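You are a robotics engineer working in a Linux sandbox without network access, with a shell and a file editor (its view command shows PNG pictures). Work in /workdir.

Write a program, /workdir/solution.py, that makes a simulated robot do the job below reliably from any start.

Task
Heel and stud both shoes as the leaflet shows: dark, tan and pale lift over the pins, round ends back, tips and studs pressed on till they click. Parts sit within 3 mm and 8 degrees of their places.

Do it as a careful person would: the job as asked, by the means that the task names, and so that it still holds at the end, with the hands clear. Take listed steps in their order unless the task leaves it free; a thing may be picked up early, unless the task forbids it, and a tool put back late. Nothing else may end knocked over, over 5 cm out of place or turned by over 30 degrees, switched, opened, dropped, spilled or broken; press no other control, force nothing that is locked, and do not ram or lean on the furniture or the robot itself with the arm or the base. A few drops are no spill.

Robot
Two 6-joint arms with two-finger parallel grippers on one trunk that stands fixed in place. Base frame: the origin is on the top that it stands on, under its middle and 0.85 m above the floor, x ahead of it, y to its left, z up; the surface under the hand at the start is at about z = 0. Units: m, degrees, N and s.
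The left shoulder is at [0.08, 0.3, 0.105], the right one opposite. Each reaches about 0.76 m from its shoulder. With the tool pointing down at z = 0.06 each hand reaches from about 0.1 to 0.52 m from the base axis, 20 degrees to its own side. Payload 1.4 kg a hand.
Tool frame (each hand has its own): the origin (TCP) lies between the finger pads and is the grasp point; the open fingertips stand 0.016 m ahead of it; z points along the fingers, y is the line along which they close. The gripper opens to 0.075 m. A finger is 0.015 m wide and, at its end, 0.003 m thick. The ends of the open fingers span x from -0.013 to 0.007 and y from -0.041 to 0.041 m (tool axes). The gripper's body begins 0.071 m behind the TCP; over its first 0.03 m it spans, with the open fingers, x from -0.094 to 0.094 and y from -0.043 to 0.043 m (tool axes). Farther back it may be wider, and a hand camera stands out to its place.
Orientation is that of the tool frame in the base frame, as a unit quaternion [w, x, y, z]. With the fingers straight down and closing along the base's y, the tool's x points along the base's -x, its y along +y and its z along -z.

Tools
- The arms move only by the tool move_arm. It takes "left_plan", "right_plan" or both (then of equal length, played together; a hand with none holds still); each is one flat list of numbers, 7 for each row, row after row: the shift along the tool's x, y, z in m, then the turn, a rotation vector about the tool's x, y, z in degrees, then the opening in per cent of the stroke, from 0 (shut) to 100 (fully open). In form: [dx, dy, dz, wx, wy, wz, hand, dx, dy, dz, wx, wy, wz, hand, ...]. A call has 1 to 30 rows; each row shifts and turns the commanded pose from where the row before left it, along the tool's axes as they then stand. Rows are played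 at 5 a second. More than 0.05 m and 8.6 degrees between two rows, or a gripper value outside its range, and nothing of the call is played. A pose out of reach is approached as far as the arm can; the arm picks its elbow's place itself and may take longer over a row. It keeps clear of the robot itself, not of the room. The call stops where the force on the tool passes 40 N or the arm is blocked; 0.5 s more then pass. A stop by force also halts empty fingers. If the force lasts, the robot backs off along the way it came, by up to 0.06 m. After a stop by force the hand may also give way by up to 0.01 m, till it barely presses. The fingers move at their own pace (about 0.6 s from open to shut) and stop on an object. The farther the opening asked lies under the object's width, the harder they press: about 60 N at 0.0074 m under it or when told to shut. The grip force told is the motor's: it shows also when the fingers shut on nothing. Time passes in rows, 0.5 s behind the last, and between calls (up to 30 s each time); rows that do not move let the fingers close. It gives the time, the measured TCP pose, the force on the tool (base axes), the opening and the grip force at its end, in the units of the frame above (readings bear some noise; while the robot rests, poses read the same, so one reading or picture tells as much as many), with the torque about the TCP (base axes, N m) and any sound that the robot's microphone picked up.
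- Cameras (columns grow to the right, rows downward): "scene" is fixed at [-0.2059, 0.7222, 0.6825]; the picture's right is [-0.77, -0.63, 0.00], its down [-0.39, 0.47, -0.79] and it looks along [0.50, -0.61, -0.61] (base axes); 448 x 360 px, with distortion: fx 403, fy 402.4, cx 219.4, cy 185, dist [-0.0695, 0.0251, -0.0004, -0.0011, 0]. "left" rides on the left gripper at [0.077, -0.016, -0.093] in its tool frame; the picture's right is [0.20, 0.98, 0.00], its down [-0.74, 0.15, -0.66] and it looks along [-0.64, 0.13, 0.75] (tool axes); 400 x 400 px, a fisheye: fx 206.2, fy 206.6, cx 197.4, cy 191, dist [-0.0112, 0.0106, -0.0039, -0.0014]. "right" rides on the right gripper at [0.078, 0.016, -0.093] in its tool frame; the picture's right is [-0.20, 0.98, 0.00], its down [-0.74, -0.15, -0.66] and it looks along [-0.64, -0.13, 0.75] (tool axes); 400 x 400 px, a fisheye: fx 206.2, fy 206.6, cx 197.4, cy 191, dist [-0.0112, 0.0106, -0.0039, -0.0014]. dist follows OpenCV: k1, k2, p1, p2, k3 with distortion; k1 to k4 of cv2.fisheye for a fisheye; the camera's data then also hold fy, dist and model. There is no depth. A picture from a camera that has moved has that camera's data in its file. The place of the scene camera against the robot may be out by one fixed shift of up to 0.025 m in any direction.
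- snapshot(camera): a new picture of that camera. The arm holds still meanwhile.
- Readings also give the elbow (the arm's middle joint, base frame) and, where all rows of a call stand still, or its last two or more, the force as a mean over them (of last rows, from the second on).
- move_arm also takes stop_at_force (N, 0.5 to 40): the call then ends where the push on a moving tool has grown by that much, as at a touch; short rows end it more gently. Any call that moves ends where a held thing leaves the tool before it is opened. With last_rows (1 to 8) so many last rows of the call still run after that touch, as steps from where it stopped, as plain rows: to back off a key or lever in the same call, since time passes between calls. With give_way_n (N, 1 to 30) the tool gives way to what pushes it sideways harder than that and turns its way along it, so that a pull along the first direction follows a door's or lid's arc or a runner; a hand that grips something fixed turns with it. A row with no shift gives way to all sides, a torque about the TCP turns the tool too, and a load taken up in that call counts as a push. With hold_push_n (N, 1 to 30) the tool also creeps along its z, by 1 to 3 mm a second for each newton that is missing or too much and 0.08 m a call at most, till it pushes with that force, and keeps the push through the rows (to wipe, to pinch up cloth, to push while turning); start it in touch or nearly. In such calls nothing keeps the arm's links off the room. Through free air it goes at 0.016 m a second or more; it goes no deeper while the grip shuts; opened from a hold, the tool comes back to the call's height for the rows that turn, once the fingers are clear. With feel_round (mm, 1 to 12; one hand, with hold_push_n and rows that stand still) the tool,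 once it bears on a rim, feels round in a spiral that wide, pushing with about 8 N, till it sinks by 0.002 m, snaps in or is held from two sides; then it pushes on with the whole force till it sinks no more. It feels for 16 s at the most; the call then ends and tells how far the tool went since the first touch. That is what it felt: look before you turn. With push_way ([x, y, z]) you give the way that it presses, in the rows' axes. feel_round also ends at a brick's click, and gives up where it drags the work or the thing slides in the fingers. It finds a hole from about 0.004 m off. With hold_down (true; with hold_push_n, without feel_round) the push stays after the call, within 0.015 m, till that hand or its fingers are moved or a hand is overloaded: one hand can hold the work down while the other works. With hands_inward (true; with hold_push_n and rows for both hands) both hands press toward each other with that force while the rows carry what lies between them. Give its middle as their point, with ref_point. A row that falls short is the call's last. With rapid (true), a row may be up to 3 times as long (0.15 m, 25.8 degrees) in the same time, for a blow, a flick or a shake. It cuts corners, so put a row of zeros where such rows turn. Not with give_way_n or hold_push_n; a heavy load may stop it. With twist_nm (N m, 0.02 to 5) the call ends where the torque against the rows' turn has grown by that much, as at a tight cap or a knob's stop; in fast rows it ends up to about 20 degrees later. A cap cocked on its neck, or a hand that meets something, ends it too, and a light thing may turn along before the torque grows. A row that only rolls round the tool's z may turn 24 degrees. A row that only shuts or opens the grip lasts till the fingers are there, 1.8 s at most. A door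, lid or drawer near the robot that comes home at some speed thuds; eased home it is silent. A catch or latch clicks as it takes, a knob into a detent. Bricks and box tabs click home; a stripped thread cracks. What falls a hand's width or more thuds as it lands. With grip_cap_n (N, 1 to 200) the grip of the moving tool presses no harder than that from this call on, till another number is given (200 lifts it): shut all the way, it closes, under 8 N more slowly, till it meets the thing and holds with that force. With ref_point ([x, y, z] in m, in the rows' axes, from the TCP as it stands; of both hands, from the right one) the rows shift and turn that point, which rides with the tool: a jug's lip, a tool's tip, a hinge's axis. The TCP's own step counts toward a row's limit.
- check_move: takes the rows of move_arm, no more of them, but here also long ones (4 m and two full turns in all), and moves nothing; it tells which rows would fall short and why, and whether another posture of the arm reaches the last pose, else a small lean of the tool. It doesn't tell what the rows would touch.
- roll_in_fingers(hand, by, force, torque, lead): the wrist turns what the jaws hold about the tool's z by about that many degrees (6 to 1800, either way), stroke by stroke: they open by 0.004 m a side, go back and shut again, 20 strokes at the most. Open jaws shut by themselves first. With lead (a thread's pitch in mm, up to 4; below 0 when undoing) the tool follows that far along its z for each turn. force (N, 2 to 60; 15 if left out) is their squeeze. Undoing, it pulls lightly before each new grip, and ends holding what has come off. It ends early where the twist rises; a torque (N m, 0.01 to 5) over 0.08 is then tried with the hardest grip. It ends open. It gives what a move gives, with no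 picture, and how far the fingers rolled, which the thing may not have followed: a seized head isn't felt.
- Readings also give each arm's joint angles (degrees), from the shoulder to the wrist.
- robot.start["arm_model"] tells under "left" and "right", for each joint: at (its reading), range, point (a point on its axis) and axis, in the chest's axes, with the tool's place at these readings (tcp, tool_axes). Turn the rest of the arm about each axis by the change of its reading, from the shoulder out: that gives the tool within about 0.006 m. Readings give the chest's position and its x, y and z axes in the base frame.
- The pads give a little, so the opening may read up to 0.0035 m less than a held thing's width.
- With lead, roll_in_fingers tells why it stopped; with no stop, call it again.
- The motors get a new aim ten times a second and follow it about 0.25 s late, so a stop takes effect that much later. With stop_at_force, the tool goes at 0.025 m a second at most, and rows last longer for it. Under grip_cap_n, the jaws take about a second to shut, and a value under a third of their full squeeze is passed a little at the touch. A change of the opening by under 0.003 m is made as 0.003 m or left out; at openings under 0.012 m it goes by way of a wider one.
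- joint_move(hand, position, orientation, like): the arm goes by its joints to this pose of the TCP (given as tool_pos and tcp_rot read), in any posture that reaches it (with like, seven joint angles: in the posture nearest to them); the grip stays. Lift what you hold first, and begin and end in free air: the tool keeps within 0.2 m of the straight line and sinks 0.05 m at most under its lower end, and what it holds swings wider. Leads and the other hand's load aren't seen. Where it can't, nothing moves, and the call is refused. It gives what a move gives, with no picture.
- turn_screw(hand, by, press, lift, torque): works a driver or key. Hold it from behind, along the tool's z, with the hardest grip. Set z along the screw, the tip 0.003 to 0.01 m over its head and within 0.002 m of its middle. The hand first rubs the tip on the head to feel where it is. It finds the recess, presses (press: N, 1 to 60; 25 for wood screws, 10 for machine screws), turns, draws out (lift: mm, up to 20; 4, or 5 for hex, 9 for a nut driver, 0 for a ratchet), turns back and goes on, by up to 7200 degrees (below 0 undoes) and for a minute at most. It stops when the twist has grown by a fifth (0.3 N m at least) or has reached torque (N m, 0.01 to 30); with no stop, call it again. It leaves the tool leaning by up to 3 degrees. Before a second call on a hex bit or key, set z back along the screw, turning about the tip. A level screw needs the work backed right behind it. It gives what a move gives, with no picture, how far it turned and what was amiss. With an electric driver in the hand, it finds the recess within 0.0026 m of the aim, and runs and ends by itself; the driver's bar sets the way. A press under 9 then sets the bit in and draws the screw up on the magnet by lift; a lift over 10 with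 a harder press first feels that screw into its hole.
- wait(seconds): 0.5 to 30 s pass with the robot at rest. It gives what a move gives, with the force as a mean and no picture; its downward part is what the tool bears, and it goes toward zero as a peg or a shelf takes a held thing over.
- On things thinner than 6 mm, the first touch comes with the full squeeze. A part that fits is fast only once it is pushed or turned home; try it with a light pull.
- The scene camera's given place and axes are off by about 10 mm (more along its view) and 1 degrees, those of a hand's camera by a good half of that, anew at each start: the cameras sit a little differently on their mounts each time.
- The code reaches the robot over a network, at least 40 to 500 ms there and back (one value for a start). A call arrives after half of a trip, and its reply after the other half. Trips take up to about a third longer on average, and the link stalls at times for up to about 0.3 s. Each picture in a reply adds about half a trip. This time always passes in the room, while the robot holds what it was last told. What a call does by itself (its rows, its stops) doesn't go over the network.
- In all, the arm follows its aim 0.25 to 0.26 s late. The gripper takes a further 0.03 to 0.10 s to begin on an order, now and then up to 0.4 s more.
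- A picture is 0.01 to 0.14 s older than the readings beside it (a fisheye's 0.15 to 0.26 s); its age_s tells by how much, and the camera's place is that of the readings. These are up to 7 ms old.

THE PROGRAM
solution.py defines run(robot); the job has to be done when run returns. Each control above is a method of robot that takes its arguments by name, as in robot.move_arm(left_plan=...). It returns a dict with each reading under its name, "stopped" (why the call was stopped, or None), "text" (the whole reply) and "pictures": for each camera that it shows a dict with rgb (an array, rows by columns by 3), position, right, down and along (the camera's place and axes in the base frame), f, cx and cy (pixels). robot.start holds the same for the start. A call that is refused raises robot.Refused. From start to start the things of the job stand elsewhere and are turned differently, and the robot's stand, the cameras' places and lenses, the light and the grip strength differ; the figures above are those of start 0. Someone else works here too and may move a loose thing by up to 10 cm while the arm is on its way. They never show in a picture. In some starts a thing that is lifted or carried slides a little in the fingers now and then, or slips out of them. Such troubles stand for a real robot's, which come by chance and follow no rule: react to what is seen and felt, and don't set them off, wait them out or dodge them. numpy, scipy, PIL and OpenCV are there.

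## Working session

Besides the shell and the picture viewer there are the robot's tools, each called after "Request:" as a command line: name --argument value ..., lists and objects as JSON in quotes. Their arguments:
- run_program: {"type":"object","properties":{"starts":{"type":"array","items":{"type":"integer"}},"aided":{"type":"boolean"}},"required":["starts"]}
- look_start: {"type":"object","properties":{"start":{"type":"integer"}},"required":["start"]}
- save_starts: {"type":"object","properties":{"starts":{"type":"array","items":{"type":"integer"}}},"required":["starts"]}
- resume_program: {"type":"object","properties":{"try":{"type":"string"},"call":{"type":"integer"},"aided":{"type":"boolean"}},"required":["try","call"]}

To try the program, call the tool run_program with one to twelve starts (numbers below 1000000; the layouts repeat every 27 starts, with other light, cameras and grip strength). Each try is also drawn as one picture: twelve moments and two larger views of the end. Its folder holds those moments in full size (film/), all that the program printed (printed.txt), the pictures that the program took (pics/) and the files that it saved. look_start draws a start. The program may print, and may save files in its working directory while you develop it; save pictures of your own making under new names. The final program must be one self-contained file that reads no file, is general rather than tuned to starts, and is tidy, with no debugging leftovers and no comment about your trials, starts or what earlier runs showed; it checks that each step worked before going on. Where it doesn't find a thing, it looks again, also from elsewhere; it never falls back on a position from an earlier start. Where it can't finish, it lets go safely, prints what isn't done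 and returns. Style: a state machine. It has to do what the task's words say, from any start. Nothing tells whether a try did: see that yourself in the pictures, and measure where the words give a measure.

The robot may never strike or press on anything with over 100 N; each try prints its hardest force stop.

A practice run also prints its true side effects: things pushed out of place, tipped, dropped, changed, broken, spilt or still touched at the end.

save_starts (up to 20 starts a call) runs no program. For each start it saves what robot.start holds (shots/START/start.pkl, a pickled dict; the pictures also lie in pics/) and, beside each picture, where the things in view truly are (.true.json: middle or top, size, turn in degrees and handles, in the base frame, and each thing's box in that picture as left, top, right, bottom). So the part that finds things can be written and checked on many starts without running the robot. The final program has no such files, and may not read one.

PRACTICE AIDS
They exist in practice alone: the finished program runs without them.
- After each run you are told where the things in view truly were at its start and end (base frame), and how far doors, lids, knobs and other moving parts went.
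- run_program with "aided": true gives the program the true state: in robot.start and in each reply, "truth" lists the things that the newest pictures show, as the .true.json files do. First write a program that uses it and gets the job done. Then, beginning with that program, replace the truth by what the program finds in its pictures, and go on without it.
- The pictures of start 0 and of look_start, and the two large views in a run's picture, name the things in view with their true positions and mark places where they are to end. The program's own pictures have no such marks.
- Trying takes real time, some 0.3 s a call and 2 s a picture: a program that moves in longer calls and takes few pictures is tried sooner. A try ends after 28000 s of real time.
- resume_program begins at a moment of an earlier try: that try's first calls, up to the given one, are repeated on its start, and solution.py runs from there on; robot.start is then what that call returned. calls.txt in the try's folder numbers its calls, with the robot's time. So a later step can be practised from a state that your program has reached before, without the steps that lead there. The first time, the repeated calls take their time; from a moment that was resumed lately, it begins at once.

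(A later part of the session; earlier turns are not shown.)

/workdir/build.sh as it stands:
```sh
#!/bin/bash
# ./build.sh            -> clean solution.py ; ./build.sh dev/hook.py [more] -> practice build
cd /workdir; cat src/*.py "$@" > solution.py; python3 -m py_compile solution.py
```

```bash
cd /workdir && cat src/k_job.py
```

```text
# ---------------------------------------------------------------------------- the job

class Job:
    """The state machine.  Each state is a method that returns the next one.

    At first, and for each arm:  calibrate > survey
    For each place:              choose > reach > close_in > grasp > route > carry > fit > seat > verify > advance
    A part that lies wrongly:    route > turn > choose
    A check that fails:          search, rethink, forget, back_off, miss, tap, lose, inspect
    A move that is stopped:      recover
    """
    JACK_VIEWS = [([250, 120, 215], -60, 35), ([215, 170, 188], -100, 27), ([205, 70, 212], -15, 34),
                  ([300, 150, 215], -70, 35), ([180, 120, 215], -50, 30)]
    TABLE_VIEWS = [([385, 290, 140], 0, 3), ([290, 300, 145], 50, 3), ([230, 370, 145], 18, 2),
                   ([230, 215, 145], -26, 2), ([190, 410, 125], -20, -3), ([190, 240, 125], 18, -1),
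                   ([270, 260, 125], -86, 3), ([400, 230, 165], -40, 10), ([390, 440, 145], 23, 12),
                   ([270, 470, 130], 64, -1), ([170, 470, 145], 57, 3)]
    MISSES = np.array([(0, 0), (0, 0), (0, 0), (1, 0), (0, 0), (0, 0),
                       (-1, 0), (0, 1), (0, 0), (0, -1), (1, 0), (-1, 0)])
    MOST_TRIES, MOST_STOPS, MOST_TIME = 30, 10, 3600

    def __init__(self, robot):
        self.jack = Jack()
        self.todo = self.jack.places()
        self.benches = {side: Bench(Arm(robot, side), self.jack) for side in ('left', 'right')}
        self.side, self.work = 'left', HeelWork(self.benches['left'])
        self.grip, self.doubts = None, []
        self.stop, self.unsure = None, True
        self.tries = self.searches = self.misses = self.taps = self.clicks = self.stops = 0

    @property
    def arm(self):
        return self.work.arm

    @property
    def bench(self):
        return self.work.bench

    @property
    def shape(self):
        return self.todo[0][0]

    @property
    def fast(self):
        """Whether the part at the next place has clicked and not popped out again, or needs no click."""
        return self.arm.clicks > self.clicks or self.shape not in (TIP, STUD)

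    def run(self):
        """Step through the states.  A stopped or refused move leads to `recover`, too many of them to the end."""
        state = self.calibrate
        while state:
            try:
                state = state()
            except (Stopped, self.arm.robot.Refused, ValueError) as stop:
                self.stop = stop if isinstance(stop, Stopped) else Stopped('refused')
                self.stops += 1 if self.stop.struck else 0.4
                spare = self.MOST_STOPS + 5 - self.stops
                state = self.recover if spare > 2 else self.finish if spare > 0 else None
        self.report()

    def calibrate(self):
        """Find the jack, and with it how the arm and its camera differ from their readings."""
        if not self.sight_jack():
            return self.finish
        return self.survey if self.work.held is None else self.route

    def sight_jack(self):
        """Look at the jack from several sides.  True if at least two pictures agree on it."""
        work, arm, good = self.work, self.arm, 0
        if self.bench.to_jack is None:
            work.see_fingers(arm.look())
        else:
            arm.belief.doubt()
        for view_pose in 2 * self.JACK_VIEWS:
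            if not self.bench.travel(work.pose(*view_pose), load=work.load()):
                continue
            view = arm.look()
            if good and work.see_jack(view):
                good += 1
            elif good < 2 and work.find_jack(view):
                good = 1
            else:
                continue
            self.bench.ground.add(view)
            if good == 3:
                break
        self.unsure = good < 2
        if not self.unsure:
            self.bench.mark_known()
        return not self.unsure

    def survey(self):
        """Map the arm's side of the table and list the loose parts there."""
        self.work.part = None
        for view_pose in self.TABLE_VIEWS[3::-1]:
            self.take_stock(self.work.pose(*view_pose))
        return self.choose

    def inspect(self):
        """A part has got away: see whether it is in its place after all, or lies on the shoes."""
        work = self.work
        if not self.sight_jack():
            return self.finish
        poses, level = work.shoe_views()
        work.levels.add(level)
        for T in poses:
            if not self.bench.travel(T, Hand.STROKE):
                continue
            view = self.arm.look()
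            work.see_jack(view)
            if T is poses[0] and work.in_place(view):
                return self.judge(True)
            work.take_stock(view)
            for part in work.askew(view):
                self.bench.enter(part)
        if self.arm.clicks > self.clicks:
            return self.judge(False)
        return self.choose if any(part.on_shoe for part in self.bench.parts) else self.survey

    def take_stock(self, T):
        """List what shows from a pose, or from as near to it as there is room."""
        poses = [shifted(T, [0, self.work.sign * out, up])
                 for out, up in ((0, 0), (15, 0), (30, 5), (45, 10), (60, 10), (0, 20), (-30, 10))]
        lacks = [np.inf if q is None else max(10 - self.bench.gaps(q, Hand.STROKE).min(), 0)
                 for q in map(self.arm.belief.joints, poses)]
        if min(lacks) > 12 or not self.bench.travel(poses[np.argmin(lacks)], Hand.STROKE):
            return
        view = self.arm.look()
        self.bench.ground.add(view)
        self.bench.ground.rebuild(self.bench.parts)
        self.work.take_stock(view)
        self.bench.ground.rebuild(self.bench.parts)

    def search(self):
        """No part for the next place is known: look from elsewhere, on the shoes, and with the other arm."""
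        views = self.TABLE_VIEWS + self.JACK_VIEWS
        rounds, view = divmod(self.searches, len(views) + 2)
        self.searches += 1
        if view < len(views):
            self.take_stock(self.work.pose(*views[view]))
        elif view == len(views):
            return self.inspect
        elif rounds < 2:
            self.side = 'left' if self.side == 'right' else 'right'
        else:
            return self.finish
        return self.choose

    def change_over(self):
        """Go on with the other arm, or with the other kind of part."""
        if self.side != self.arm.side:
            self.bench.park()
        self.work = (StudWork if self.shape is STUD else HeelWork)(self.benches[self.side])
        self.clicks, self.unsure = self.arm.clicks, True
        return self.calibrate

    def choose(self):
        """Pick the part for the next place that is easiest to take."""
        work = self.work
        work.part = None
        if self.tries >= self.MOST_TRIES or self.stops >= self.MOST_STOPS or self.arm.clock > self.MOST_TIME:
            return self.finish
        if self.side != self.arm.side or self.shape not in work.SHAPES:
            return self.change_over
        if self.unsure:
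            return self.calibrate
        work.prepare(*self.todo[0])
        ranked = []
        for part in self.bench.parts:
            credible = part.low and (part.plain or self.searches > 3 and self.bench.flanked(part))
            if part.shape is self.shape and credible and part.failures < 3 + self.searches / 2:
                doubt = 40 * part.failures + 60 * (part.seen < 2) - 200 * part.on_shoe
                ranked += [(cost + doubt, part) for cost, _ in islice(work.plan(part, False), 1)]
        if not ranked:
            return self.search
        work.part = min(ranked, key=lambda pair: pair[0])[1]
        return self.reach

    def reach(self):
        """Settle on a grip, go over the part and look whether it is still as known."""
        work, arm, part = self.work, self.arm, self.work.part
        self.grip, self.tries = None, self.tries + 1
        inward = unit((arm.chain.base - part.middle) * [1, 1, 0])
        for _, grip in islice(work.plan(part), 30):
            T, held = work.grip_pose(part, grip)
            if arm.allows([shifted(T, 55 * UP), T, shifted(T, 4 * inward - 6 * UP)]):
                self.grip = grip
                break
        if self.grip is None:
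            part.failures += 2
            return self.choose
        if not self.bench.travel(shifted(T, 55 * UP), work.opening(part.shape, held)):
            return self.back_off
        view = arm.look()
        work.take_stock(view)
        work.track(part)
        if not work.find(part, view):
            return self.forget
        self.bench.enter(part)
        return self.close_in if self.grip_suits(held) else self.rethink

    def grip_suits(self, planned):
        """Whether the grip still fits the part.  One that keeps looking different is taken as it lies."""
        work, part = self.work, self.work.part
        T, held = work.grip_pose(part, self.grip)
        alike = angle((inv(T) @ part.T)[:3, 2], planned[:3, 2]) < 20 and angle(held[:3, 2], planned[:3, 2]) < 9
        return (alike or part.failures > 3) and work.grip_cost(part, self.grip) < work.HARD

    def rethink(self):
        """The part lies otherwise than was thought."""
        self.work.part.failures += 0.7
        return self.choose

    def forget(self):
        """The part is not where it was: drop it from the list."""
        self.bench.parts = [part for part in self.bench.parts if part is not self.work.part]
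        return self.choose

    def close_in(self):
        """Come down on the part in steps, correcting by a picture after each."""
        work, arm, part = self.work, self.arm, self.work.part
        planned = work.grip_pose(part, self.grip)[1]
        aside = work.way_in(part, self.grip)
        for height, pace in ((18, 10), (0, 4), (0, 2), (0, 2), (0, 2)):
            if pace == 4 and aside.any():
                arm.steer(shifted(work.grip_pose(part, self.grip)[0], aside), pace)
            T = shifted(work.grip_pose(part, self.grip)[0], height * UP + aside * (height > 0))
            arm.steer(T, pace)
            if arm.leaning or length((arm.tool - T)[:3, 3]) > max(9, work.leeway(part) + 3):
                return self.back_off
            found = work.find(part, arm.look())
            if height and not found:
                return self.back_off
            if not self.grip_suits(planned):
                arm.rise(30)
                return self.rethink
            if height:
                work.settle(part)
            off = difference(arm.tool, work.grip_pose(part, self.grip)[0])
            if not height and (not found or -2 < off[2] < 1 and length(off[:2]) < 2):
                break
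        slack, leeway = min(part.failures / 2, 2), work.leeway(part)
        near = length(off[:2]) < max(3, leeway / 2) + slack + length(aside) / 5 and -4 < off[2] < leeway + slack
        return self.grasp if near else self.back_off

    def back_off(self):
        """This grip does not work: something is in the arm's way, or the fingers shut on nothing."""
        part = self.work.part
        part.failures += 1
        part.bad_grips.append(self.grip)
        self.bench.bumps += [self.arm.q] * self.arm.leaning
        if length(self.arm.tool[:3, 3] - part.middle) < 45:
            self.arm.rise(30)
        return self.choose

    def grasp(self):
        """Shut the fingers, lift the part and check that it came along."""
        work, arm, part = self.work, self.arm, self.work.part
        held = inv(arm.tool) @ part.T
        work.held = pose(work.grip_pose(part, self.grip)[1][:3, :3], held[:3, 3])
        work.held[1, 3] -= apply(work.held, part.shape.middle)[1]
        work.tracked = None
        arm.fingers(0, grip_cap_n=work.SQUEEZE)
        if not work.grips_part():
            arm.fingers(work.opening(part.shape, work.held))
            work.held, part.evidence, part.ceiling = None, 0, part.T[2, 3] - 2
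            return self.back_off
        self.bench.strike(part)
        arm.rise(30, 8)
        return self.route

    def route(self):
        """Decide, from how the part sits in the fingers, whether it can be fitted so."""
        work = self.work
        if not work.measure(self.arm.look()):
            return self.lose
        if self.stops >= self.MOST_STOPS:
            return self.turn
        if self.unsure:
            return self.calibrate
        return self.carry if work.ready(work.held) else self.turn

    def turn(self):
        """Lay the part down so that the next grip is a better one."""
        work, arm, part = self.work, self.arm, self.work.part
        for _, T, settled in work.ways_down(part, work.held)[:10] + [(0, part.T @ inv(work.held), part.T)]:
            over = shifted(T, 25 * UP)
            if (settled is part.T or arm.allows([over, T])) and self.bench.travel(over, load=work.load()):
                break
        else:
            raise Stopped('no way to lay the part down')
        if not work.measure(arm.look()):
            return self.lose
        arm.steer(shifted(T, UP * (work.bottom(part.shape, settled) - work.bottom(part.shape, T @ work.held) - 2)), 4)
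        settled = shifted(settled, (arm.tool @ work.held - settled)[:3, 3] * [1, 1, 0])
        arm.fingers(work.opening(part.shape, work.held))
        work.lay(part, settled)
        arm.rise(30, 10)
        work.track(part)
        work.locate(part, arm.look())
        return self.choose

    def carry(self):
        """Bring the part over its place, and check that it still sits well in the fingers."""
        work = self.work
        if not self.bench.travel(work.hover(16) @ inv(work.held), load=work.load()):
            self.tries += 1
            return self.turn
        self.taps, self.clicks = 0, self.arm.clicks
        return self.fit if work.check() else self.route

    def fit(self):
        """Get the part onto its pins or into its hole, aiming a little differently after a miss."""
        work, arm = self.work, self.arm
        went_on = work.thread(self.MISSES[self.misses % len(self.MISSES)] * work.MISS)
        if not work.grips_part():
            return self.lose
        return self.seat if went_on or arm.clicks > self.clicks else self.miss

    def miss(self):
        """The part has not gone on: lift it for another try, or for another grip."""
        work, arm = self.work, self.arm
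        self.misses += 1
        arm.rise(max((work.hover(14) - arm.tool @ work.held)[2, 3], 0), 6)
        arm.anchor()
        if not work.measure(arm.look()):
            return self.lose
        if self.misses % 4 == 0 or not work.ready(work.held, 3):
            return self.turn
        return self.calibrate if self.misses % 4 == 2 else self.fit

    def seat(self):
        """Press a tip or stud home, and let go."""
        work, arm = self.work, self.arm
        if not self.fast:
            arm.press(work.held[:3, 3], work.firmness())
        if not self.fast and self.shape is TIP and self.misses < 6:
            return self.miss
        arm.fingers(work.width(self.shape, work.held) + 9)
        work.held = None
        arm.rise(25, 8)
        arm.anchor()
        return self.verify

    def verify(self):
        """Check by a picture that the part is in its place, and by its click that it is fast."""
        work, arm = self.work, self.arm
        if length((arm.tool - work.target)[:3, 3]) > 90:
            return self.inspect
        view = arm.look()
        work.see_jack(view)
        return self.judge(True) if work.in_place(view) else self.inspect

    def judge(self, there):
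        """The state that follows when the part has been seen in its place, or only been heard."""
        if not self.fast and self.taps < 3:
            return self.tap
        if not (there and self.fast):
            self.doubts.append(self.name(self.todo[0]))
        return self.advance

    def tap(self):
        """Press on the part with the shut fingertips."""
        work, arm = self.work, self.arm
        self.taps += 1
        top, heading, lean = work.tap_pose()
        at = Hand.CORNERS[0] - X
        arm.steer(tool_pose(top + 16 * UP, heading, lean, at), 10)
        arm.anchor()
        if apply(arm.tool, at)[2] < top[2] + 5:
            arm.rise(20)
            return self.verify
        arm.fingers(0)
        work.see_jack(arm.look())
        arm.steer(tool_pose(work.tap_pose()[0] - 3 * UP, heading, lean, at), 3)
        arm.press(at, 28 + 2 * self.taps)
        arm.rise(28, 8, 30)
        return self.verify

    def advance(self):
        """Go on to the next place: the left arm has the heels, the right one the studs."""
        self.jack.fitted.append(self.todo.pop(0))
        self.tries = self.searches = self.misses = self.stops = self.taps = 0
        for part in self.bench.parts:
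            part.failures /= 2
        self.clicks, self.work.part = self.arm.clicks, None
        if not self.todo:
            return self.finish
        self.side = 'right' if self.shape is STUD else 'left'
        return self.choose

    def lose(self):
        """The part has left the fingers.  Near its place it may have gone in all the same."""
        work, arm = self.work, self.arm
        opening, work.held = work.width(self.shape, work.held) + 9, None
        arm.fingers(opening)
        arm.rise(20, 8)
        return self.verify

    def recover(self):
        """A move was stopped: get clear, and go on from what the fingers hold."""
        work, arm = self.work, self.arm
        if self.stop.struck:
            self.unsure = True
            arm.retreat(40)
        arm.anchor()
        if self.stop.short:
            self.bench.park(work.load())
        if work.held is not None:
            return self.route if work.grips_part() else self.lose
        if self.stops >= self.MOST_STOPS or not self.todo:
            return self.finish
        if work.part in self.bench.parts:
            work.part.failures += 1
            work.part.bad_grips += [self.grip] * (self.grip is not None)
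        elif work.part is not None:
            return self.verify
        return self.choose

    def finish(self):
        """Set a part that is still held down on what is under it, and take the hand clear."""
        work, arm = self.work, self.arm
        if work.held is not None:
            T, opening = arm.tool @ work.held, work.opening(self.shape, work.held)
            under = T[:3, 3] - np.outer(np.arange(T[2, 3] - 12), UP)
            room = np.r_[self.bench.distance(under) < 5, True].argmax()
            work.held = None
            with suppress(Stopped):
                arm.rise(-room, 8)
            arm.fingers(opening)
            arm.rise(40)
        self.bench.park()

    @staticmethod
    def name(item):
        shape, place = item
        return f"{shape.name} on the {'left' if place[1, 3] > 0 else 'right'} shoe"

    def report(self):
        if self.doubts:
            print('Not confirmed:', ', '.join(self.doubts))
        if self.todo:
            print('Not done:', ', '.join(self.name(item) for item in self.todo))
        if not self.todo and not self.doubts:
            print('Both shoes are heeled and studded.')


def run(robot):
    Job(robot).run()
```

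Request:
run_program --starts '[2001,2002,2003,2004,2005,2006,2007,2008,2009,2010]'

```text
start 2001: the program ran to its end; ended at 1081 s after 736 calls; force stops 0; side effects: none; picture: runs/044_start2001/film.png
truly, at the start (base frame, m): shoe jack middle [0.235, 0.058, 0.07], turned -90.0 degrees; dark heel lift middle [0.15, 0.358, 0.009], turned -165.0 degrees; tan heel lift middle [0.308, 0.369, 0.013], turned -92.0 degrees; pale heel lift middle [0.389, 0.383, 0.013], turned -64.0 degrees; dark heel lift middle [0.303, 0.274, 0.013], turned -92.0 degrees; tan heel lift middle [0.388, 0.271, 0.013], turned -92.0 degrees; pale heel lift middle [0.227, 0.258, 0.013], turned 103.0 degrees; sole stud middle [0.221, -0.153, 0.008], turned -109.0 degrees; sole stud middle [0.157, -0.198, 0.008], turned 151.0 degrees; sole stud middle [0.26, -0.191, 0.016], turned -154.0 degrees; sole stud middle [0.22, -0.133, 0.008], turned 87.0 degrees; rubber heel tip middle [0.307, 0.466, 0.013], turned 60.0 degrees; sole stud middle [0.372, -0.153, 0.008], turned -114.0 degrees; sole stud middle [0.342, -0.328, 0.008], turned -68.0 degrees; sole stud middle [0.25, -0.353, 0.016], turned 111.0 degrees; sole stud middle [0.35, -0.244, 0.008], turned 30.0 degrees
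truly, at the end (base frame, m): shoe jack middle [0.235, 0.058, 0.07], turned -90.0 degrees; dark heel lift middle [0.146, -0.042, 0.11], turned -90.0 degrees; tan heel lift middle [0.147, -0.042, 0.12], turned -89.0 degrees; pale heel lift middle [0.148, 0.158, 0.13], turned -90.0 degrees; dark heel lift middle [0.146, 0.158, 0.11], turned -90.0 degrees; tan heel lift middle [0.147, 0.158, 0.12], turned -89.0 degrees; pale heel lift middle [0.148, -0.042, 0.13], turned -90.0 degrees; rubber heel tip middle [0.149, -0.042, 0.14], turned -89.0 degrees; sole stud middle [0.259, -0.064, 0.137], turned -172.0 degrees; sole stud middle [0.301, -0.06, 0.137], turned 179.0 degrees; sole stud middle [0.259, 0.179, 0.137], turned -118.0 degrees; sole stud middle [0.301, -0.024, 0.137], turned 80.0 degrees; rubber heel tip middle [0.149, 0.158, 0.14], turned -90.0 degrees; sole stud middle [0.301, 0.176, 0.137], turned -81.0 degrees; sole stud middle [0.301, 0.14, 0.137], turned -2.0 degrees; sole stud middle [0.259, -0.021, 0.137], turned -167.0 degrees
Both shoes are heeled and studded.

start 2002: the program ran to its end; ended at 1677 s after 1165 calls; force stops 0; side effects: none; picture: runs/044_start2002/film.png
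truly, at the start (base frame, m): shoe jack middle [0.231, 0.053, 0.07], turned -91.0 degrees; dark heel lift middle [0.175, 0.343, 0.011], turned 165.0 degrees; tan heel lift middle [0.311, 0.363, 0.013], turned -90.0 degrees; pale heel lift middle [0.402, 0.34, 0.013], turned -5.0 degrees; dark heel lift middle [0.31, 0.268, 0.013], turned -90.0 degrees; tan heel lift middle [0.394, 0.268, 0.013], turned -90.0 degrees; pale heel lift middle [0.228, 0.268, 0.013], turned -90.0 degrees; rubber heel tip middle [0.19, 0.462, 0.013], turned 92.0 degrees; sole stud middle [0.183, -0.293, 0.016], turned 20.0 degrees; sole stud middle [0.358, -0.199, 0.008], turned -30.0 degrees; rubber heel tip middle [0.357, 0.458, 0.013], turned -90.0 degrees; sole stud middle [0.277, -0.152, 0.009], turned -177.0 degrees; sole stud middle [0.169, -0.157, 0.008], turned -168.0 degrees; sole stud middle [0.313, -0.252, 0.015], turned -12.0 degrees; sole stud middle [0.257, -0.303, 0.017], turned -94.0 degrees; label printer print button middle [0.54, -0.305, 0.07], slid to -0.0 (shut 0.0, open 0.002)
truly, at the end (base frame, m): shoe jack middle [0.231, 0.052, 0.07], turned -91.0 degrees; dark heel lift middle [0.14, -0.045, 0.11], turned -91.0 degrees; tan heel lift middle [0.141, -0.046, 0.12], turned -90.0 degrees; pale heel lift middle [0.146, 0.154, 0.13], turned -90.0 degrees; dark heel lift middle [0.144, 0.154, 0.11], turned -91.0 degrees; tan heel lift middle [0.145, 0.154, 0.12], turned -90.0 degrees; pale heel lift middle [0.143, -0.046, 0.13], turned -91.0 degrees; rubber heel tip middle [0.147, 0.154, 0.14], turned -91.0 degrees; sole stud middle [0.296, -0.031, 0.137], turned -124.0 degrees; sole stud middle [0.295, -0.067, 0.137], turned -148.0 degrees; sole stud middle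 [0.299, 0.133, 0.137], turned 115.0 degrees; sole stud middle [0.299, 0.169, 0.137], turned 13.0 degrees; rubber heel tip middle [0.143, -0.046, 0.14], turned -91.0 degrees; sole stud middle [0.254, -0.027, 0.137], turned 97.0 degrees; sole stud middle [0.257, 0.131, 0.137], turned 152.0 degrees; sole stud middle [0.253, -0.069, 0.137], turned 58.0 degrees
truly, parts that move: label printer print button slides from 0 (shut) to 2 (open) mm: -0 at the start, -0 to -0 on the way, -0 at the end; label printer power switch turns from -7 (shut) to 7 (open) degrees: -7 at the start, -7 to -7 on the way, -7 at the end; eyelet press ram slides from 0 (shut) to 22 (open) mm: -0 at the start, -0 to -0 on the way, -0 at the end; parcel scale tare button slides from 0 (shut) to 2 (open) mm: -0 at the start, -0 to -0 on the way, -0 at the end
Both shoes are heeled and studded.

start 2003: the program ran to its end; ended at 982 s after 747 calls; force stops 0; side effects: none; picture: runs/044_start2003/film.png
truly, at the start (base frame, m): shoe jack middle [0.235, 0.058, 0.07], turned -90.0 degrees; tan heel lift middle [0.269, 0.388, 0.013], turned -16.0 degrees; pale heel lift middle [0.409, 0.362, 0.013], turned 1.0 degrees; dark heel lift middle [0.31, 0.268, 0.013], turned -90.0 degrees; tan heel lift middle [0.395, 0.268, 0.013], turned -90.0 degrees; pale heel lift middle [0.228, 0.268, 0.013], turned -90.0 degrees; rubber heel tip middle [0.267, 0.458, 0.013], turned -90.0 degrees; sole stud middle [0.164, -0.19, 0.008], turned 3.0 degrees; sole stud middle [0.264, -0.225, 0.016], turned 127.0 degrees; sole stud middle [0.299, -0.136, 0.008], turned 158.0 degrees; rubber heel tip middle [0.357, 0.458, 0.013], turned -90.0 degrees; sole stud middle [0.381, -0.251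, 0.008], turned -112.0 degrees; sole stud middle [0.215, -0.132, 0.008], turned -10.0 degrees; sole stud middle [0.322, -0.324, 0.017], turned 86.0 degrees; sole stud middle [0.352, -0.173, 0.008], turned -89.0 degrees; shoe leaflet middle [0.55, 0.258, 0.133], turned -90.0 degrees
truly, at the end (base frame, m): shoe jack middle [0.235, 0.058, 0.07], turned -90.0 degrees; dark heel lift middle [0.147, -0.042, 0.11], turned -90.0 degrees; tan heel lift middle [0.148, 0.158, 0.12], turned -88.0 degrees; pale heel lift middle [0.148, 0.158, 0.13], turned -89.0 degrees; dark heel lift middle [0.146, 0.158, 0.11], turned -88.0 degrees; tan heel lift middle [0.148, -0.042, 0.12], turned -89.0 degrees; pale heel lift middle [0.149, -0.042, 0.13], turned -90.0 degrees; rubber heel tip middle [0.149, -0.042, 0.14], turned -89.0 degrees; sole stud middle [0.301, -0.06, 0.137], turned 52.0 degrees; sole stud middle [0.301, 0.176, 0.137], turned 171.0 degrees; sole stud middle [0.259, -0.021, 0.137], turned 25.0 degrees; sole stud middle [0.259, -0.063, 0.137], turned 32.0 degrees; rubber heel tip middle [0.149, 0.158, 0.14], turned -89.0 degrees; sole stud middle [0.259, 0.179, 0.137], turned -52.0 degrees; sole stud middle [0.301, 0.14, 0.137], turned -3.0 degrees; sole stud middle [0.259, 0.137, 0.137], turned 128.0 degrees
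truly, parts that move: label printer print button slides from 0 (shut) to 2 (open) mm: -0 at the start, -0 to -0 on the way, -0 at the end; label printer power switch turns from -7 (shut) to 7 (open) degrees: -7 at the start, -7 to -7 on the way, -7 at the end
Both shoes are heeled and studded.

start 2004: the program ran to its end; ended at 1540 s after 981 calls; force stops 0; side effects: none; picture: runs/044_start2004/film.png
truly, at the start (base frame, m): shoe jack middle [0.279, 0.045, 0.07], turned -92.0 degrees; dark heel lift middle [0.239, 0.28, 0.013], turned -144.0 degrees; tan heel lift middle [0.36, 0.363, 0.013], turned -90.0 degrees; pale heel lift middle [0.445, 0.363, 0.013], turned -90.0 degrees; dark heel lift middle [0.359, 0.268, 0.013], turned -90.0 degrees; tan heel lift middle [0.444, 0.268, 0.013], turned -90.0 degrees; pale heel lift middle [0.235, 0.471, 0.013], turned 140.0 degrees; rubber heel tip middle [0.317, 0.458, 0.013], turned -90.0 degrees; sole stud middle [0.27, -0.247, 0.02], turned -90.0 degrees; sole stud middle [0.301, -0.278, 0.016], turned 89.0 degrees; sole stud middle [0.408, -0.373, 0.008], turned 126.0 degrees; rubber heel tip middle [0.415, 0.453, 0.013], turned 4.0 degrees; sole stud middle [0.315, -0.41, 0.008], turned 153.0 degrees; sole stud middle [0.396, -0.322, 0.008], turned 62.0 degrees; sole stud middle [0.357, -0.405, 0.008], turned 21.0 degrees; sole stud middle [0.376, -0.154, 0.008], turned -42.0 degrees
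truly, at the end (base frame, m): shoe jack middle [0.279, 0.045, 0.07], turned -92.0 degrees; dark heel lift middle [0.186, -0.052, 0.11], turned -92.0 degrees; tan heel lift middle [0.187, -0.052, 0.12], turned -92.0 degrees; pale heel lift middle [0.188, -0.051, 0.13], turned -92.0 degrees; dark heel lift middle [0.194, 0.148, 0.11], turned -93.0 degrees; tan heel lift middle [0.196, 0.148, 0.12], turned -92.0 degrees; pale heel lift middle [0.196, 0.148, 0.13], turned -92.0 degrees; rubber heel tip middle [0.189, -0.052, 0.14], turned -92.0 degrees; sole stud middle [0.342, -0.04, 0.137], turned 178.0 degrees; sole stud middle [0.308, 0.165, 0.137], turned -35.0 degrees; sole stud middle [0.35, 0.16, 0.137], turned 142.0 degrees; sole stud middle [0.34, -0.076, 0.137], turned -8.0 degrees; rubber heel tip middle [0.197, 0.148, 0.14], turned -92.0 degrees; sole stud middle [0.298, -0.077, 0.137], turned -1.0 degrees; sole stud middle [0.348, 0.124, 0.137], turned 124.0 degrees; sole stud middle [0.3, -0.035, 0.137], turned 163.0 degrees
truly, parts that move: eyelet press ram slides from 0 (shut) to 22 (open) mm: -0 at the start, -0 to -0 on the way, -0 at the end
Both shoes are heeled and studded.

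start 2005: the program ran to its end; ended at 987 s after 717 calls; force stops 0; side effects: none; picture: runs/044_start2005/film.png
truly, at the start (base frame, m): shoe jack middle [0.235, 0.058, 0.07], turned -90.0 degrees; dark heel lift middle [0.186, 0.453, 0.013], turned 168.0 degrees; tan heel lift middle [0.247, 0.362, 0.013], turned 123.0 degrees; pale heel lift middle [0.399, 0.348, 0.013], turned 123.0 degrees; dark heel lift middle [0.309, 0.268, 0.013], turned -90.0 degrees; tan heel lift middle [0.394, 0.268, 0.013], turned -90.0 degrees; pale heel lift middle [0.228, 0.268, 0.013], turned -90.0 degrees; rubber heel tip middle [0.267, 0.458, 0.013], turned -90.0 degrees; sole stud middle [0.252, -0.297, 0.016], turned 167.0 degrees; sole stud middle [0.254, -0.248, 0.016], turned -172.0 degrees; sole stud middle [0.144, -0.215, 0.008], turned 83.0 degrees; rubber heel tip middle [0.368, 0.462, 0.013], turned 70.0 degrees; sole stud middle [0.325, -0.149, 0.008], turned 168.0 degrees; sole stud middle [0.249, -0.349, 0.016], turned -137.0 degrees; sole stud middle [0.126, -0.155, 0.008], turned -67.0 degrees; sole stud middle [0.364, -0.207, 0.008], turned 5.0 degrees
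truly, at the end (base frame, m): shoe jack middle [0.235, 0.058, 0.07], turned -90.0 degrees; dark heel lift middle [0.146, -0.042, 0.11], turned -90.0 degrees; tan heel lift middle [0.147, -0.042, 0.12], turned -90.0 degrees; pale heel lift middle [0.148, -0.042, 0.13], turned -90.0 degrees; rubber heel tip middle [0.149, -0.042, 0.14], turned -90.0 degrees; sole stud middle [0.259, 0.179, 0.137], turned -108.0 degrees; sole stud middle [0.301, 0.14, 0.137], turned -106.0 degrees; rubber heel tip middle [0.149, 0.158, 0.14], turned -90.0 degrees; sole stud middle [0.259, 0.137, 0.137], turned -89.0 degrees; sole stud middle [0.301, 0.176, 0.137], turned 51.0 degrees; heel board middle [0.31, 0.363, 0.004], turned -90.0 degrees; stud board middle [0.255, -0.272, 0.009], turned -90.0 degrees; eyelet press ram middle [0.32, -0.48, 0.109], slid to -0.0 (shut 0.0, open 0.022); eyelet press lever middle [0.295, -0.48, 0.299], turned to -0.0 degrees (shut 0.0, open 50.0); shoe leaflet middle [0.55, 0.258, 0.133], turned -90.0 degrees; label printer power switch middle [0.54, -0.21, 0.073], turned to -7.0 degrees (shut -7.0, open 7.0)
truly, parts that move: eyelet press ram slides from 0 (shut) to 22 (open) mm: -0 at the start, -0 to -0 on the way, -0 at the end; eyelet press lever turns from 0 (shut) to 50 (open) degrees: -0 at the start, -0 to -0 on the way, -0 at the end; label printer power switch turns from -7 (shut) to 7 (open) degrees: -7 at the start, -7 to -7 on the way, -7 at the end
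Both shoes are heeled and studded.

start 2006: the program ran to its end; ended at 944 s after 759 calls; force stops 0; side effects: none; picture: runs/044_start2006/film.png
truly, at the start (base frame, m): shoe jack middle [0.235, 0.058, 0.07], turned -90.0 degrees; dark heel lift middle [0.197, 0.349, 0.013], turned 73.0 degrees; tan heel lift middle [0.31, 0.363, 0.013], turned -90.0 degrees; pale heel lift middle [0.395, 0.363, 0.013], turned -90.0 degrees; dark heel lift middle [0.309, 0.268, 0.013], turned -90.0 degrees; tan heel lift middle [0.394, 0.268, 0.013], turned -90.0 degrees; pale heel lift middle [0.228, 0.268, 0.013], turned -90.0 degrees; rubber heel tip middle [0.197, 0.476, 0.013], turned 145.0 degrees; sole stud middle [0.257, -0.214, 0.016], turned 52.0 degrees; sole stud middle [0.253, -0.298, 0.017], turned -92.0 degrees; sole stud middle [0.318, -0.391, 0.008], turned -121.0 degrees; rubber heel tip middle [0.357, 0.458, 0.013], turned -90.0 degrees; sole stud middle [0.373, -0.398, 0.008], turned -19.0 degrees; sole stud middle [0.132, -0.236, 0.008], turned -165.0 degrees; sole stud middle [0.343, -0.193, 0.008], turned -113.0 degrees; sole stud middle [0.233, -0.131, 0.008], turned -121.0 degrees
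truly, at the end (base frame, m): shoe jack middle [0.235, 0.058, 0.07], turned -90.0 degrees; dark heel lift middle [0.146, 0.158, 0.11], turned -90.0 degrees; tan heel lift middle [0.147, -0.042, 0.12], turned -89.0 degrees; pale heel lift middle [0.148, 0.158, 0.13], turned -89.0 degrees; dark heel lift middle [0.147, -0.042, 0.11], turned -90.0 degrees; tan heel lift middle [0.147, 0.158, 0.12], turned -90.0 degrees; pale heel lift middle [0.148, -0.042, 0.13], turned -90.0 degrees; rubber heel tip middle [0.149, 0.158, 0.14], turned -90.0 degrees; sole stud middle [0.301, 0.14, 0.137], turned 96.0 degrees; sole stud middle [0.301, -0.024, 0.137], turned -15.0 degrees; sole stud middle [0.259, -0.063, 0.137], turned 148.0 degrees; sole stud middle [0.301, 0.176, 0.137], turned -40.0 degrees; rubber heel tip middle [0.149, -0.042, 0.14], turned -89.0 degrees; sole stud middle [0.259, 0.137, 0.137], turned 125.0 degrees; sole stud middle [0.301, -0.06, 0.137], turned 72.0 degrees; sole stud middle [0.259, 0.179, 0.137], turned -62.0 degrees
truly, parts that move: label printer print button slides from 0 (shut) to 2 (open) mm: -0 at the start, -0 to -0 on the way, -0 at the end
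Both shoes are heeled and studded.

start 2007: the program ran to its end; ended at 1254 s after 840 calls; force stops 0; side effects: none; picture: runs/044_start2007/film.png
truly, at the start (base frame, m): shoe jack middle [0.228, 0.058, 0.07], turned -90.0 degrees; dark heel lift middle [0.181, 0.397, 0.012], turned -141.0 degrees; tan heel lift middle [0.306, 0.353, 0.013], turned -136.0 degrees; pale heel lift middle [0.396, 0.363, 0.013], turned -90.0 degrees; dark heel lift middle [0.31, 0.268, 0.013], turned -90.0 degrees; tan heel lift middle [0.394, 0.268, 0.013], turned -90.0 degrees; pale heel lift middle [0.228, 0.268, 0.013], turned -90.0 degrees; rubber heel tip middle [0.267, 0.458, 0.013], turned -90.0 degrees; sole stud middle [0.164, -0.172, 0.008], turned -97.0 degrees; sole stud middle [0.164, -0.212, 0.008], turned -162.0 degrees; sole stud middle [0.151, -0.278, 0.008], turned 9.0 degrees; sole stud middle [0.133, -0.259, 0.008], turned 119.0 degrees; rubber heel tip middle [0.367, 0.443, 0.013], turned 44.0 degrees; sole stud middle [0.344, -0.212, 0.009], turned 87.0 degrees; sole stud middle [0.317, -0.15, 0.008], turned -52.0 degrees; sole stud middle [0.357, -0.38, 0.008], turned -71.0 degrees
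truly, at the end (base frame, m): shoe jack middle [0.228, 0.058, 0.07], turned -90.0 degrees; dark heel lift middle [0.139, -0.042, 0.11], turned -90.0 degrees; tan heel lift middle [0.139, -0.042, 0.12], turned -90.0 degrees; pale heel lift middle [0.142, 0.158, 0.13], turned -90.0 degrees; dark heel lift middle [0.139, 0.158, 0.11], turned -89.0 degrees; tan heel lift middle [0.141, 0.158, 0.12], turned -90.0 degrees; pale heel lift middle [0.14, -0.042, 0.13], turned -90.0 degrees; rubber heel tip middle [0.141, -0.042, 0.14], turned -90.0 degrees; sole stud middle [0.293, -0.025, 0.137], turned -52.0 degrees; sole stud middle [0.251, -0.022, 0.137], turned -114.0 degrees; sole stud middle [0.251, -0.064, 0.137], turned 80.0 degrees; sole stud middle [0.293, -0.061, 0.137], turned 21.0 degrees; rubber heel tip middle [0.143, 0.158, 0.14], turned -91.0 degrees; sole stud middle [0.252, 0.136, 0.137], turned -122.0 degrees; sole stud middle [0.295, 0.175, 0.137], turned -18.0 degrees; sole stud middle [0.294, 0.139, 0.137], turned 9.0 degrees
Both shoes are heeled and studded.

start 2008: the program ran to its end; ended at 1175 s after 878 calls; force stops 0; side effects: none; picture: runs/044_start2008/film.png
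truly, at the start (base frame, m): shoe jack middle [0.232, 0.044, 0.07], turned -89.0 degrees; dark heel lift middle [0.195, 0.372, 0.013], turned -58.0 degrees; tan heel lift middle [0.31, 0.363, 0.013], turned -90.0 degrees; pale heel lift middle [0.395, 0.363, 0.013], turned -90.0 degrees; dark heel lift middle [0.309, 0.268, 0.013], turned -90.0 degrees; tan heel lift middle [0.389, 0.29, 0.013], turned -176.0 degrees; pale heel lift middle [0.228, 0.268, 0.013], turned -90.0 degrees; rubber heel tip middle [0.193, 0.472, 0.013], turned 173.0 degrees; sole stud middle [0.172, -0.169, 0.008], turned -126.0 degrees; sole stud middle [0.265, -0.278, 0.016], turned -50.0 degrees; sole stud middle [0.328, -0.25, 0.016], turned 28.0 degrees; rubber heel tip middle [0.37, 0.473, 0.013], turned 55.0 degrees; sole stud middle [0.379, -0.387, 0.008], turned 31.0 degrees; sole stud middle [0.295, -0.138, 0.008], turned -95.0 degrees; sole stud middle [0.364, -0.175, 0.008], turned 102.0 degrees; sole stud middle [0.315, -0.409, 0.01], turned 180.0 degrees
truly, at the end (base frame, m): shoe jack middle [0.231, 0.044, 0.07], turned -89.0 degrees; dark heel lift middle [0.145, -0.058, 0.11], turned -89.0 degrees; tan heel lift middle [0.141, 0.142, 0.12], turned -89.0 degrees; pale heel lift middle [0.147, -0.058, 0.13], turned -89.0 degrees; dark heel lift middle [0.14, 0.142, 0.11], turned -88.0 degrees; tan heel lift middle [0.146, -0.058, 0.12], turned -88.0 degrees; pale heel lift middle [0.143, 0.141, 0.13], turned -88.0 degrees; rubber heel tip middle [0.148, -0.058, 0.14], turned -89.0 degrees; sole stud middle [0.299, -0.037, 0.137], turned -177.0 degrees; sole stud middle [0.253, 0.165, 0.137], turned 24.0 degrees; sole stud middle [0.295, 0.163, 0.137], turned 73.0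 degrees; rubber heel tip middle [0.144, 0.142, 0.14], turned -89.0 degrees; sole stud middle [0.254, 0.123, 0.137], turned 113.0 degrees; sole stud middle [0.296, 0.127, 0.137], turned 137.0 degrees; heel board middle [0.31, 0.363, 0.004], turned -90.0 degrees; stud board middle [0.255, -0.272, 0.009], turned -90.0 degrees
truly, parts that move: label printer print button slides from 0 (shut) to 2 (open) mm: -0 at the start, -0 to -0 on the way, -0 at the end; label printer power switch turns from -7 (shut) to 7 (open) degrees: -7 at the start, -7 to -7 on the way, -7 at the end; eyelet press ram slides from 0 (shut) to 22 (open) mm: -0 at the start, -0 to -0 on the way, -0 at the end; eyelet press lever turns from 0 (shut) to 50 (open) degrees: -0 at the start, -0 to -0 on the way, -0 at the end
Both shoes are heeled and studded.

start 2009: the program ran to its end; ended at 1362 s after 853 calls; force stops 0; side effects: none; picture: runs/044_start2009/film.png
truly, at the start (base frame, m): shoe jack middle [0.235, 0.058, 0.07], turned -90.0 degrees; dark heel lift middle [0.191, 0.349, 0.013], turned 23.0 degrees; tan heel lift middle [0.285, 0.349, 0.013], turned -68.0 degrees; pale heel lift middle [0.396, 0.363, 0.013], turned -90.0 degrees; dark heel lift middle [0.31, 0.268, 0.013], turned -90.0 degrees; tan heel lift middle [0.395, 0.268, 0.013], turned -90.0 degrees; pale heel lift middle [0.233, 0.255, 0.013], turned 15.0 degrees; rubber heel tip middle [0.267, 0.458, 0.013], turned -90.0 degrees; sole stud middle [0.243, -0.194, 0.015], turned 141.0 degrees; sole stud middle [0.262, -0.258, 0.016], turned 151.0 degrees; sole stud middle [0.358, -0.364, 0.008], turned -4.0 degrees; rubber heel tip middle [0.357, 0.458, 0.013], turned -90.0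 degrees; sole stud middle [0.326, -0.32, 0.016], turned -7.0 degrees; sole stud middle [0.325, -0.15, 0.008], turned 3.0 degrees; sole stud middle [0.371, -0.318, 0.008], turned -123.0 degrees; sole stud middle [0.256, -0.358, 0.016], turned -25.0 degrees
truly, at the end (base frame, m): shoe jack middle [0.235, 0.058, 0.07], turned -90.0 degrees; dark heel lift middle [0.146, -0.042, 0.11], turned -90.0 degrees; tan heel lift middle [0.147, 0.158, 0.12], turned -90.0 degrees; pale heel lift middle [0.148, 0.158, 0.13], turned -90.0 degrees; dark heel lift middle [0.147, 0.158, 0.11], turned -89.0 degrees; tan heel lift middle [0.147, -0.042, 0.12], turned -89.0 degrees; pale heel lift middle [0.148, -0.042, 0.13], turned -90.0 degrees; rubber heel tip middle [0.149, -0.042, 0.14], turned -90.0 degrees; sole stud middle [0.259, -0.021, 0.137], turned -148.0 degrees; sole stud middle [0.259, 0.137, 0.137], turned 80.0 degrees; rubber heel tip middle [0.149, 0.158, 0.14], turned -90.0 degrees; sole stud middle [0.301, 0.176, 0.137], turned 62.0 degrees; sole stud middle [0.301, 0.14, 0.137], turned 34.0 degrees; sole stud middle [0.259, 0.179, 0.137], turned -49.0 degrees; heel board middle [0.31, 0.363, 0.004], turned -90.0 degrees; eyelet press ram middle [0.32, -0.48, 0.109], slid to -0.0 (shut 0.0, open 0.022)
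truly, parts that move: label printer print button slides from 0 (shut) to 2 (open) mm: -0 at the start, -0 to -0 on the way, -0 at the end; label printer power switch turns from -7 (shut) to 7 (open) degrees: -7 at the start, -7 to -7 on the way, -7 at the end; eyelet press ram slides from 0 (shut) to 22 (open) mm: -0 at the start, -0 to -0 on the way, -0 at the end; parcel scale tare button slides from 0 (shut) to 2 (open) mm: -0 at the start, -0 to -0 on the way, -0 at the end
Both shoes are heeled and studded.

start 2010: the program ran to its end; ended at 1005 s after 721 calls; force stops 0; side effects: none; picture: runs/044_start2010/film.png
truly, at the start (base frame, m): shoe jack middle [0.235, 0.058, 0.07], turned -90.0 degrees; dark heel lift middle [0.143, 0.456, 0.005], turned -156.0 degrees; tan heel lift middle [0.317, 0.456, 0.013], turned 20.0 degrees; pale heel lift middle [0.396, 0.363, 0.013], turned -90.0 degrees; dark heel lift middle [0.315, 0.377, 0.013], turned 10.0 degrees; tan heel lift middle [0.389, 0.288, 0.013], turned 61.0 degrees; pale heel lift middle [0.263, 0.269, 0.013], turned -14.0 degrees; rubber heel tip middle [0.238, 0.449, 0.013], turned 178.0 degrees; sole stud middle [0.249, -0.199, 0.016], turned 25.0 degrees; sole stud middle [0.347, -0.36, 0.008], turned -143.0 degrees; rubber heel tip middle [0.231, 0.349, 0.013], turned -41.0 degrees; sole stud middle [0.29, -0.388, 0.008], turned 138.0 degrees; sole stud middle [0.227, -0.392, 0.008], turned -159.0 degrees; sole stud middle [0.271, -0.155, 0.008], turned 129.0 degrees; label printer print button middle [0.54, -0.305, 0.07], slid to -0.0 (shut 0.0, open 0.002); shoe leaflet middle [0.55, 0.258, 0.133], turned -90.0 degrees
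truly, at the end (base frame, m): shoe jack middle [0.235, 0.058, 0.07], turned -90.0 degrees; dark heel lift middle [0.146, -0.042, 0.11], turned -90.0 degrees; tan heel lift middle [0.148, -0.042, 0.12], turned -90.0 degrees; pale heel lift middle [0.148, -0.042, 0.13], turned -90.0 degrees; rubber heel tip middle [0.149, -0.042, 0.14], turned -90.0 degrees; sole stud middle [0.259, 0.179, 0.137], turned 76.0 degrees; sole stud middle [0.259, -0.063, 0.137], turned -136.0 degrees; heel board middle [0.31, 0.363, 0.004], turned -90.0 degrees; stud board middle [0.255, -0.272, 0.009], turned -90.0 degrees; eyelet press ram middle [0.32, -0.48, 0.109], slid to -0.0 (shut 0.0, open 0.022); eyelet press lever middle [0.295, -0.48, 0.299], turned to -0.0 degrees (shut 0.0, open 50.0); shoe leaflet middle [0.55, 0.258, 0.133], turned -90.0 degrees; label printer power switch middle [0.54, -0.21, 0.073], turned to -7.0 degrees (shut -7.0, open 7.0); ball of yarn middle [0.23, 0.58, 0.03], turned 90.0 degrees; label printer middle [0.555, -0.26, 0.034], turned -90.0 degrees; label roll middle [0.414, -0.592, 0.031], turned 92.0 degrees
truly, parts that move: label printer print button slides from 0 (shut) to 2 (open) mm: -0 at the start, -0 to -0 on the way, -0 at the end; label printer power switch turns from -7 (shut) to 7 (open) degrees: -7 at the start, -7 to -7 on the way, -7 at the end; eyelet press ram slides from 0 (shut) to 22 (open) mm: -0 at the start, -0 to -0 on the way, -0 at the end; work table second drawer slides from 0 (shut) to 296 (open) mm: 0 at the start, 0 to 0 on the way, 0 at the end; eyelet press lever turns from 0 (shut) to 50 (open) degrees: -0 at the start, -0 to -0 on the way, -0 at the end; work table third drawer slides from 0 (shut) to 296 (open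) mm: 0 at the start, 0 to 0 on the way, 0 at the end; parcel scale tare button slides from 0 (shut) to 2 (open) mm: -0 at the start, -0 to -0 on the way, -0 at the end
Both shoes are heeled and studded.
```

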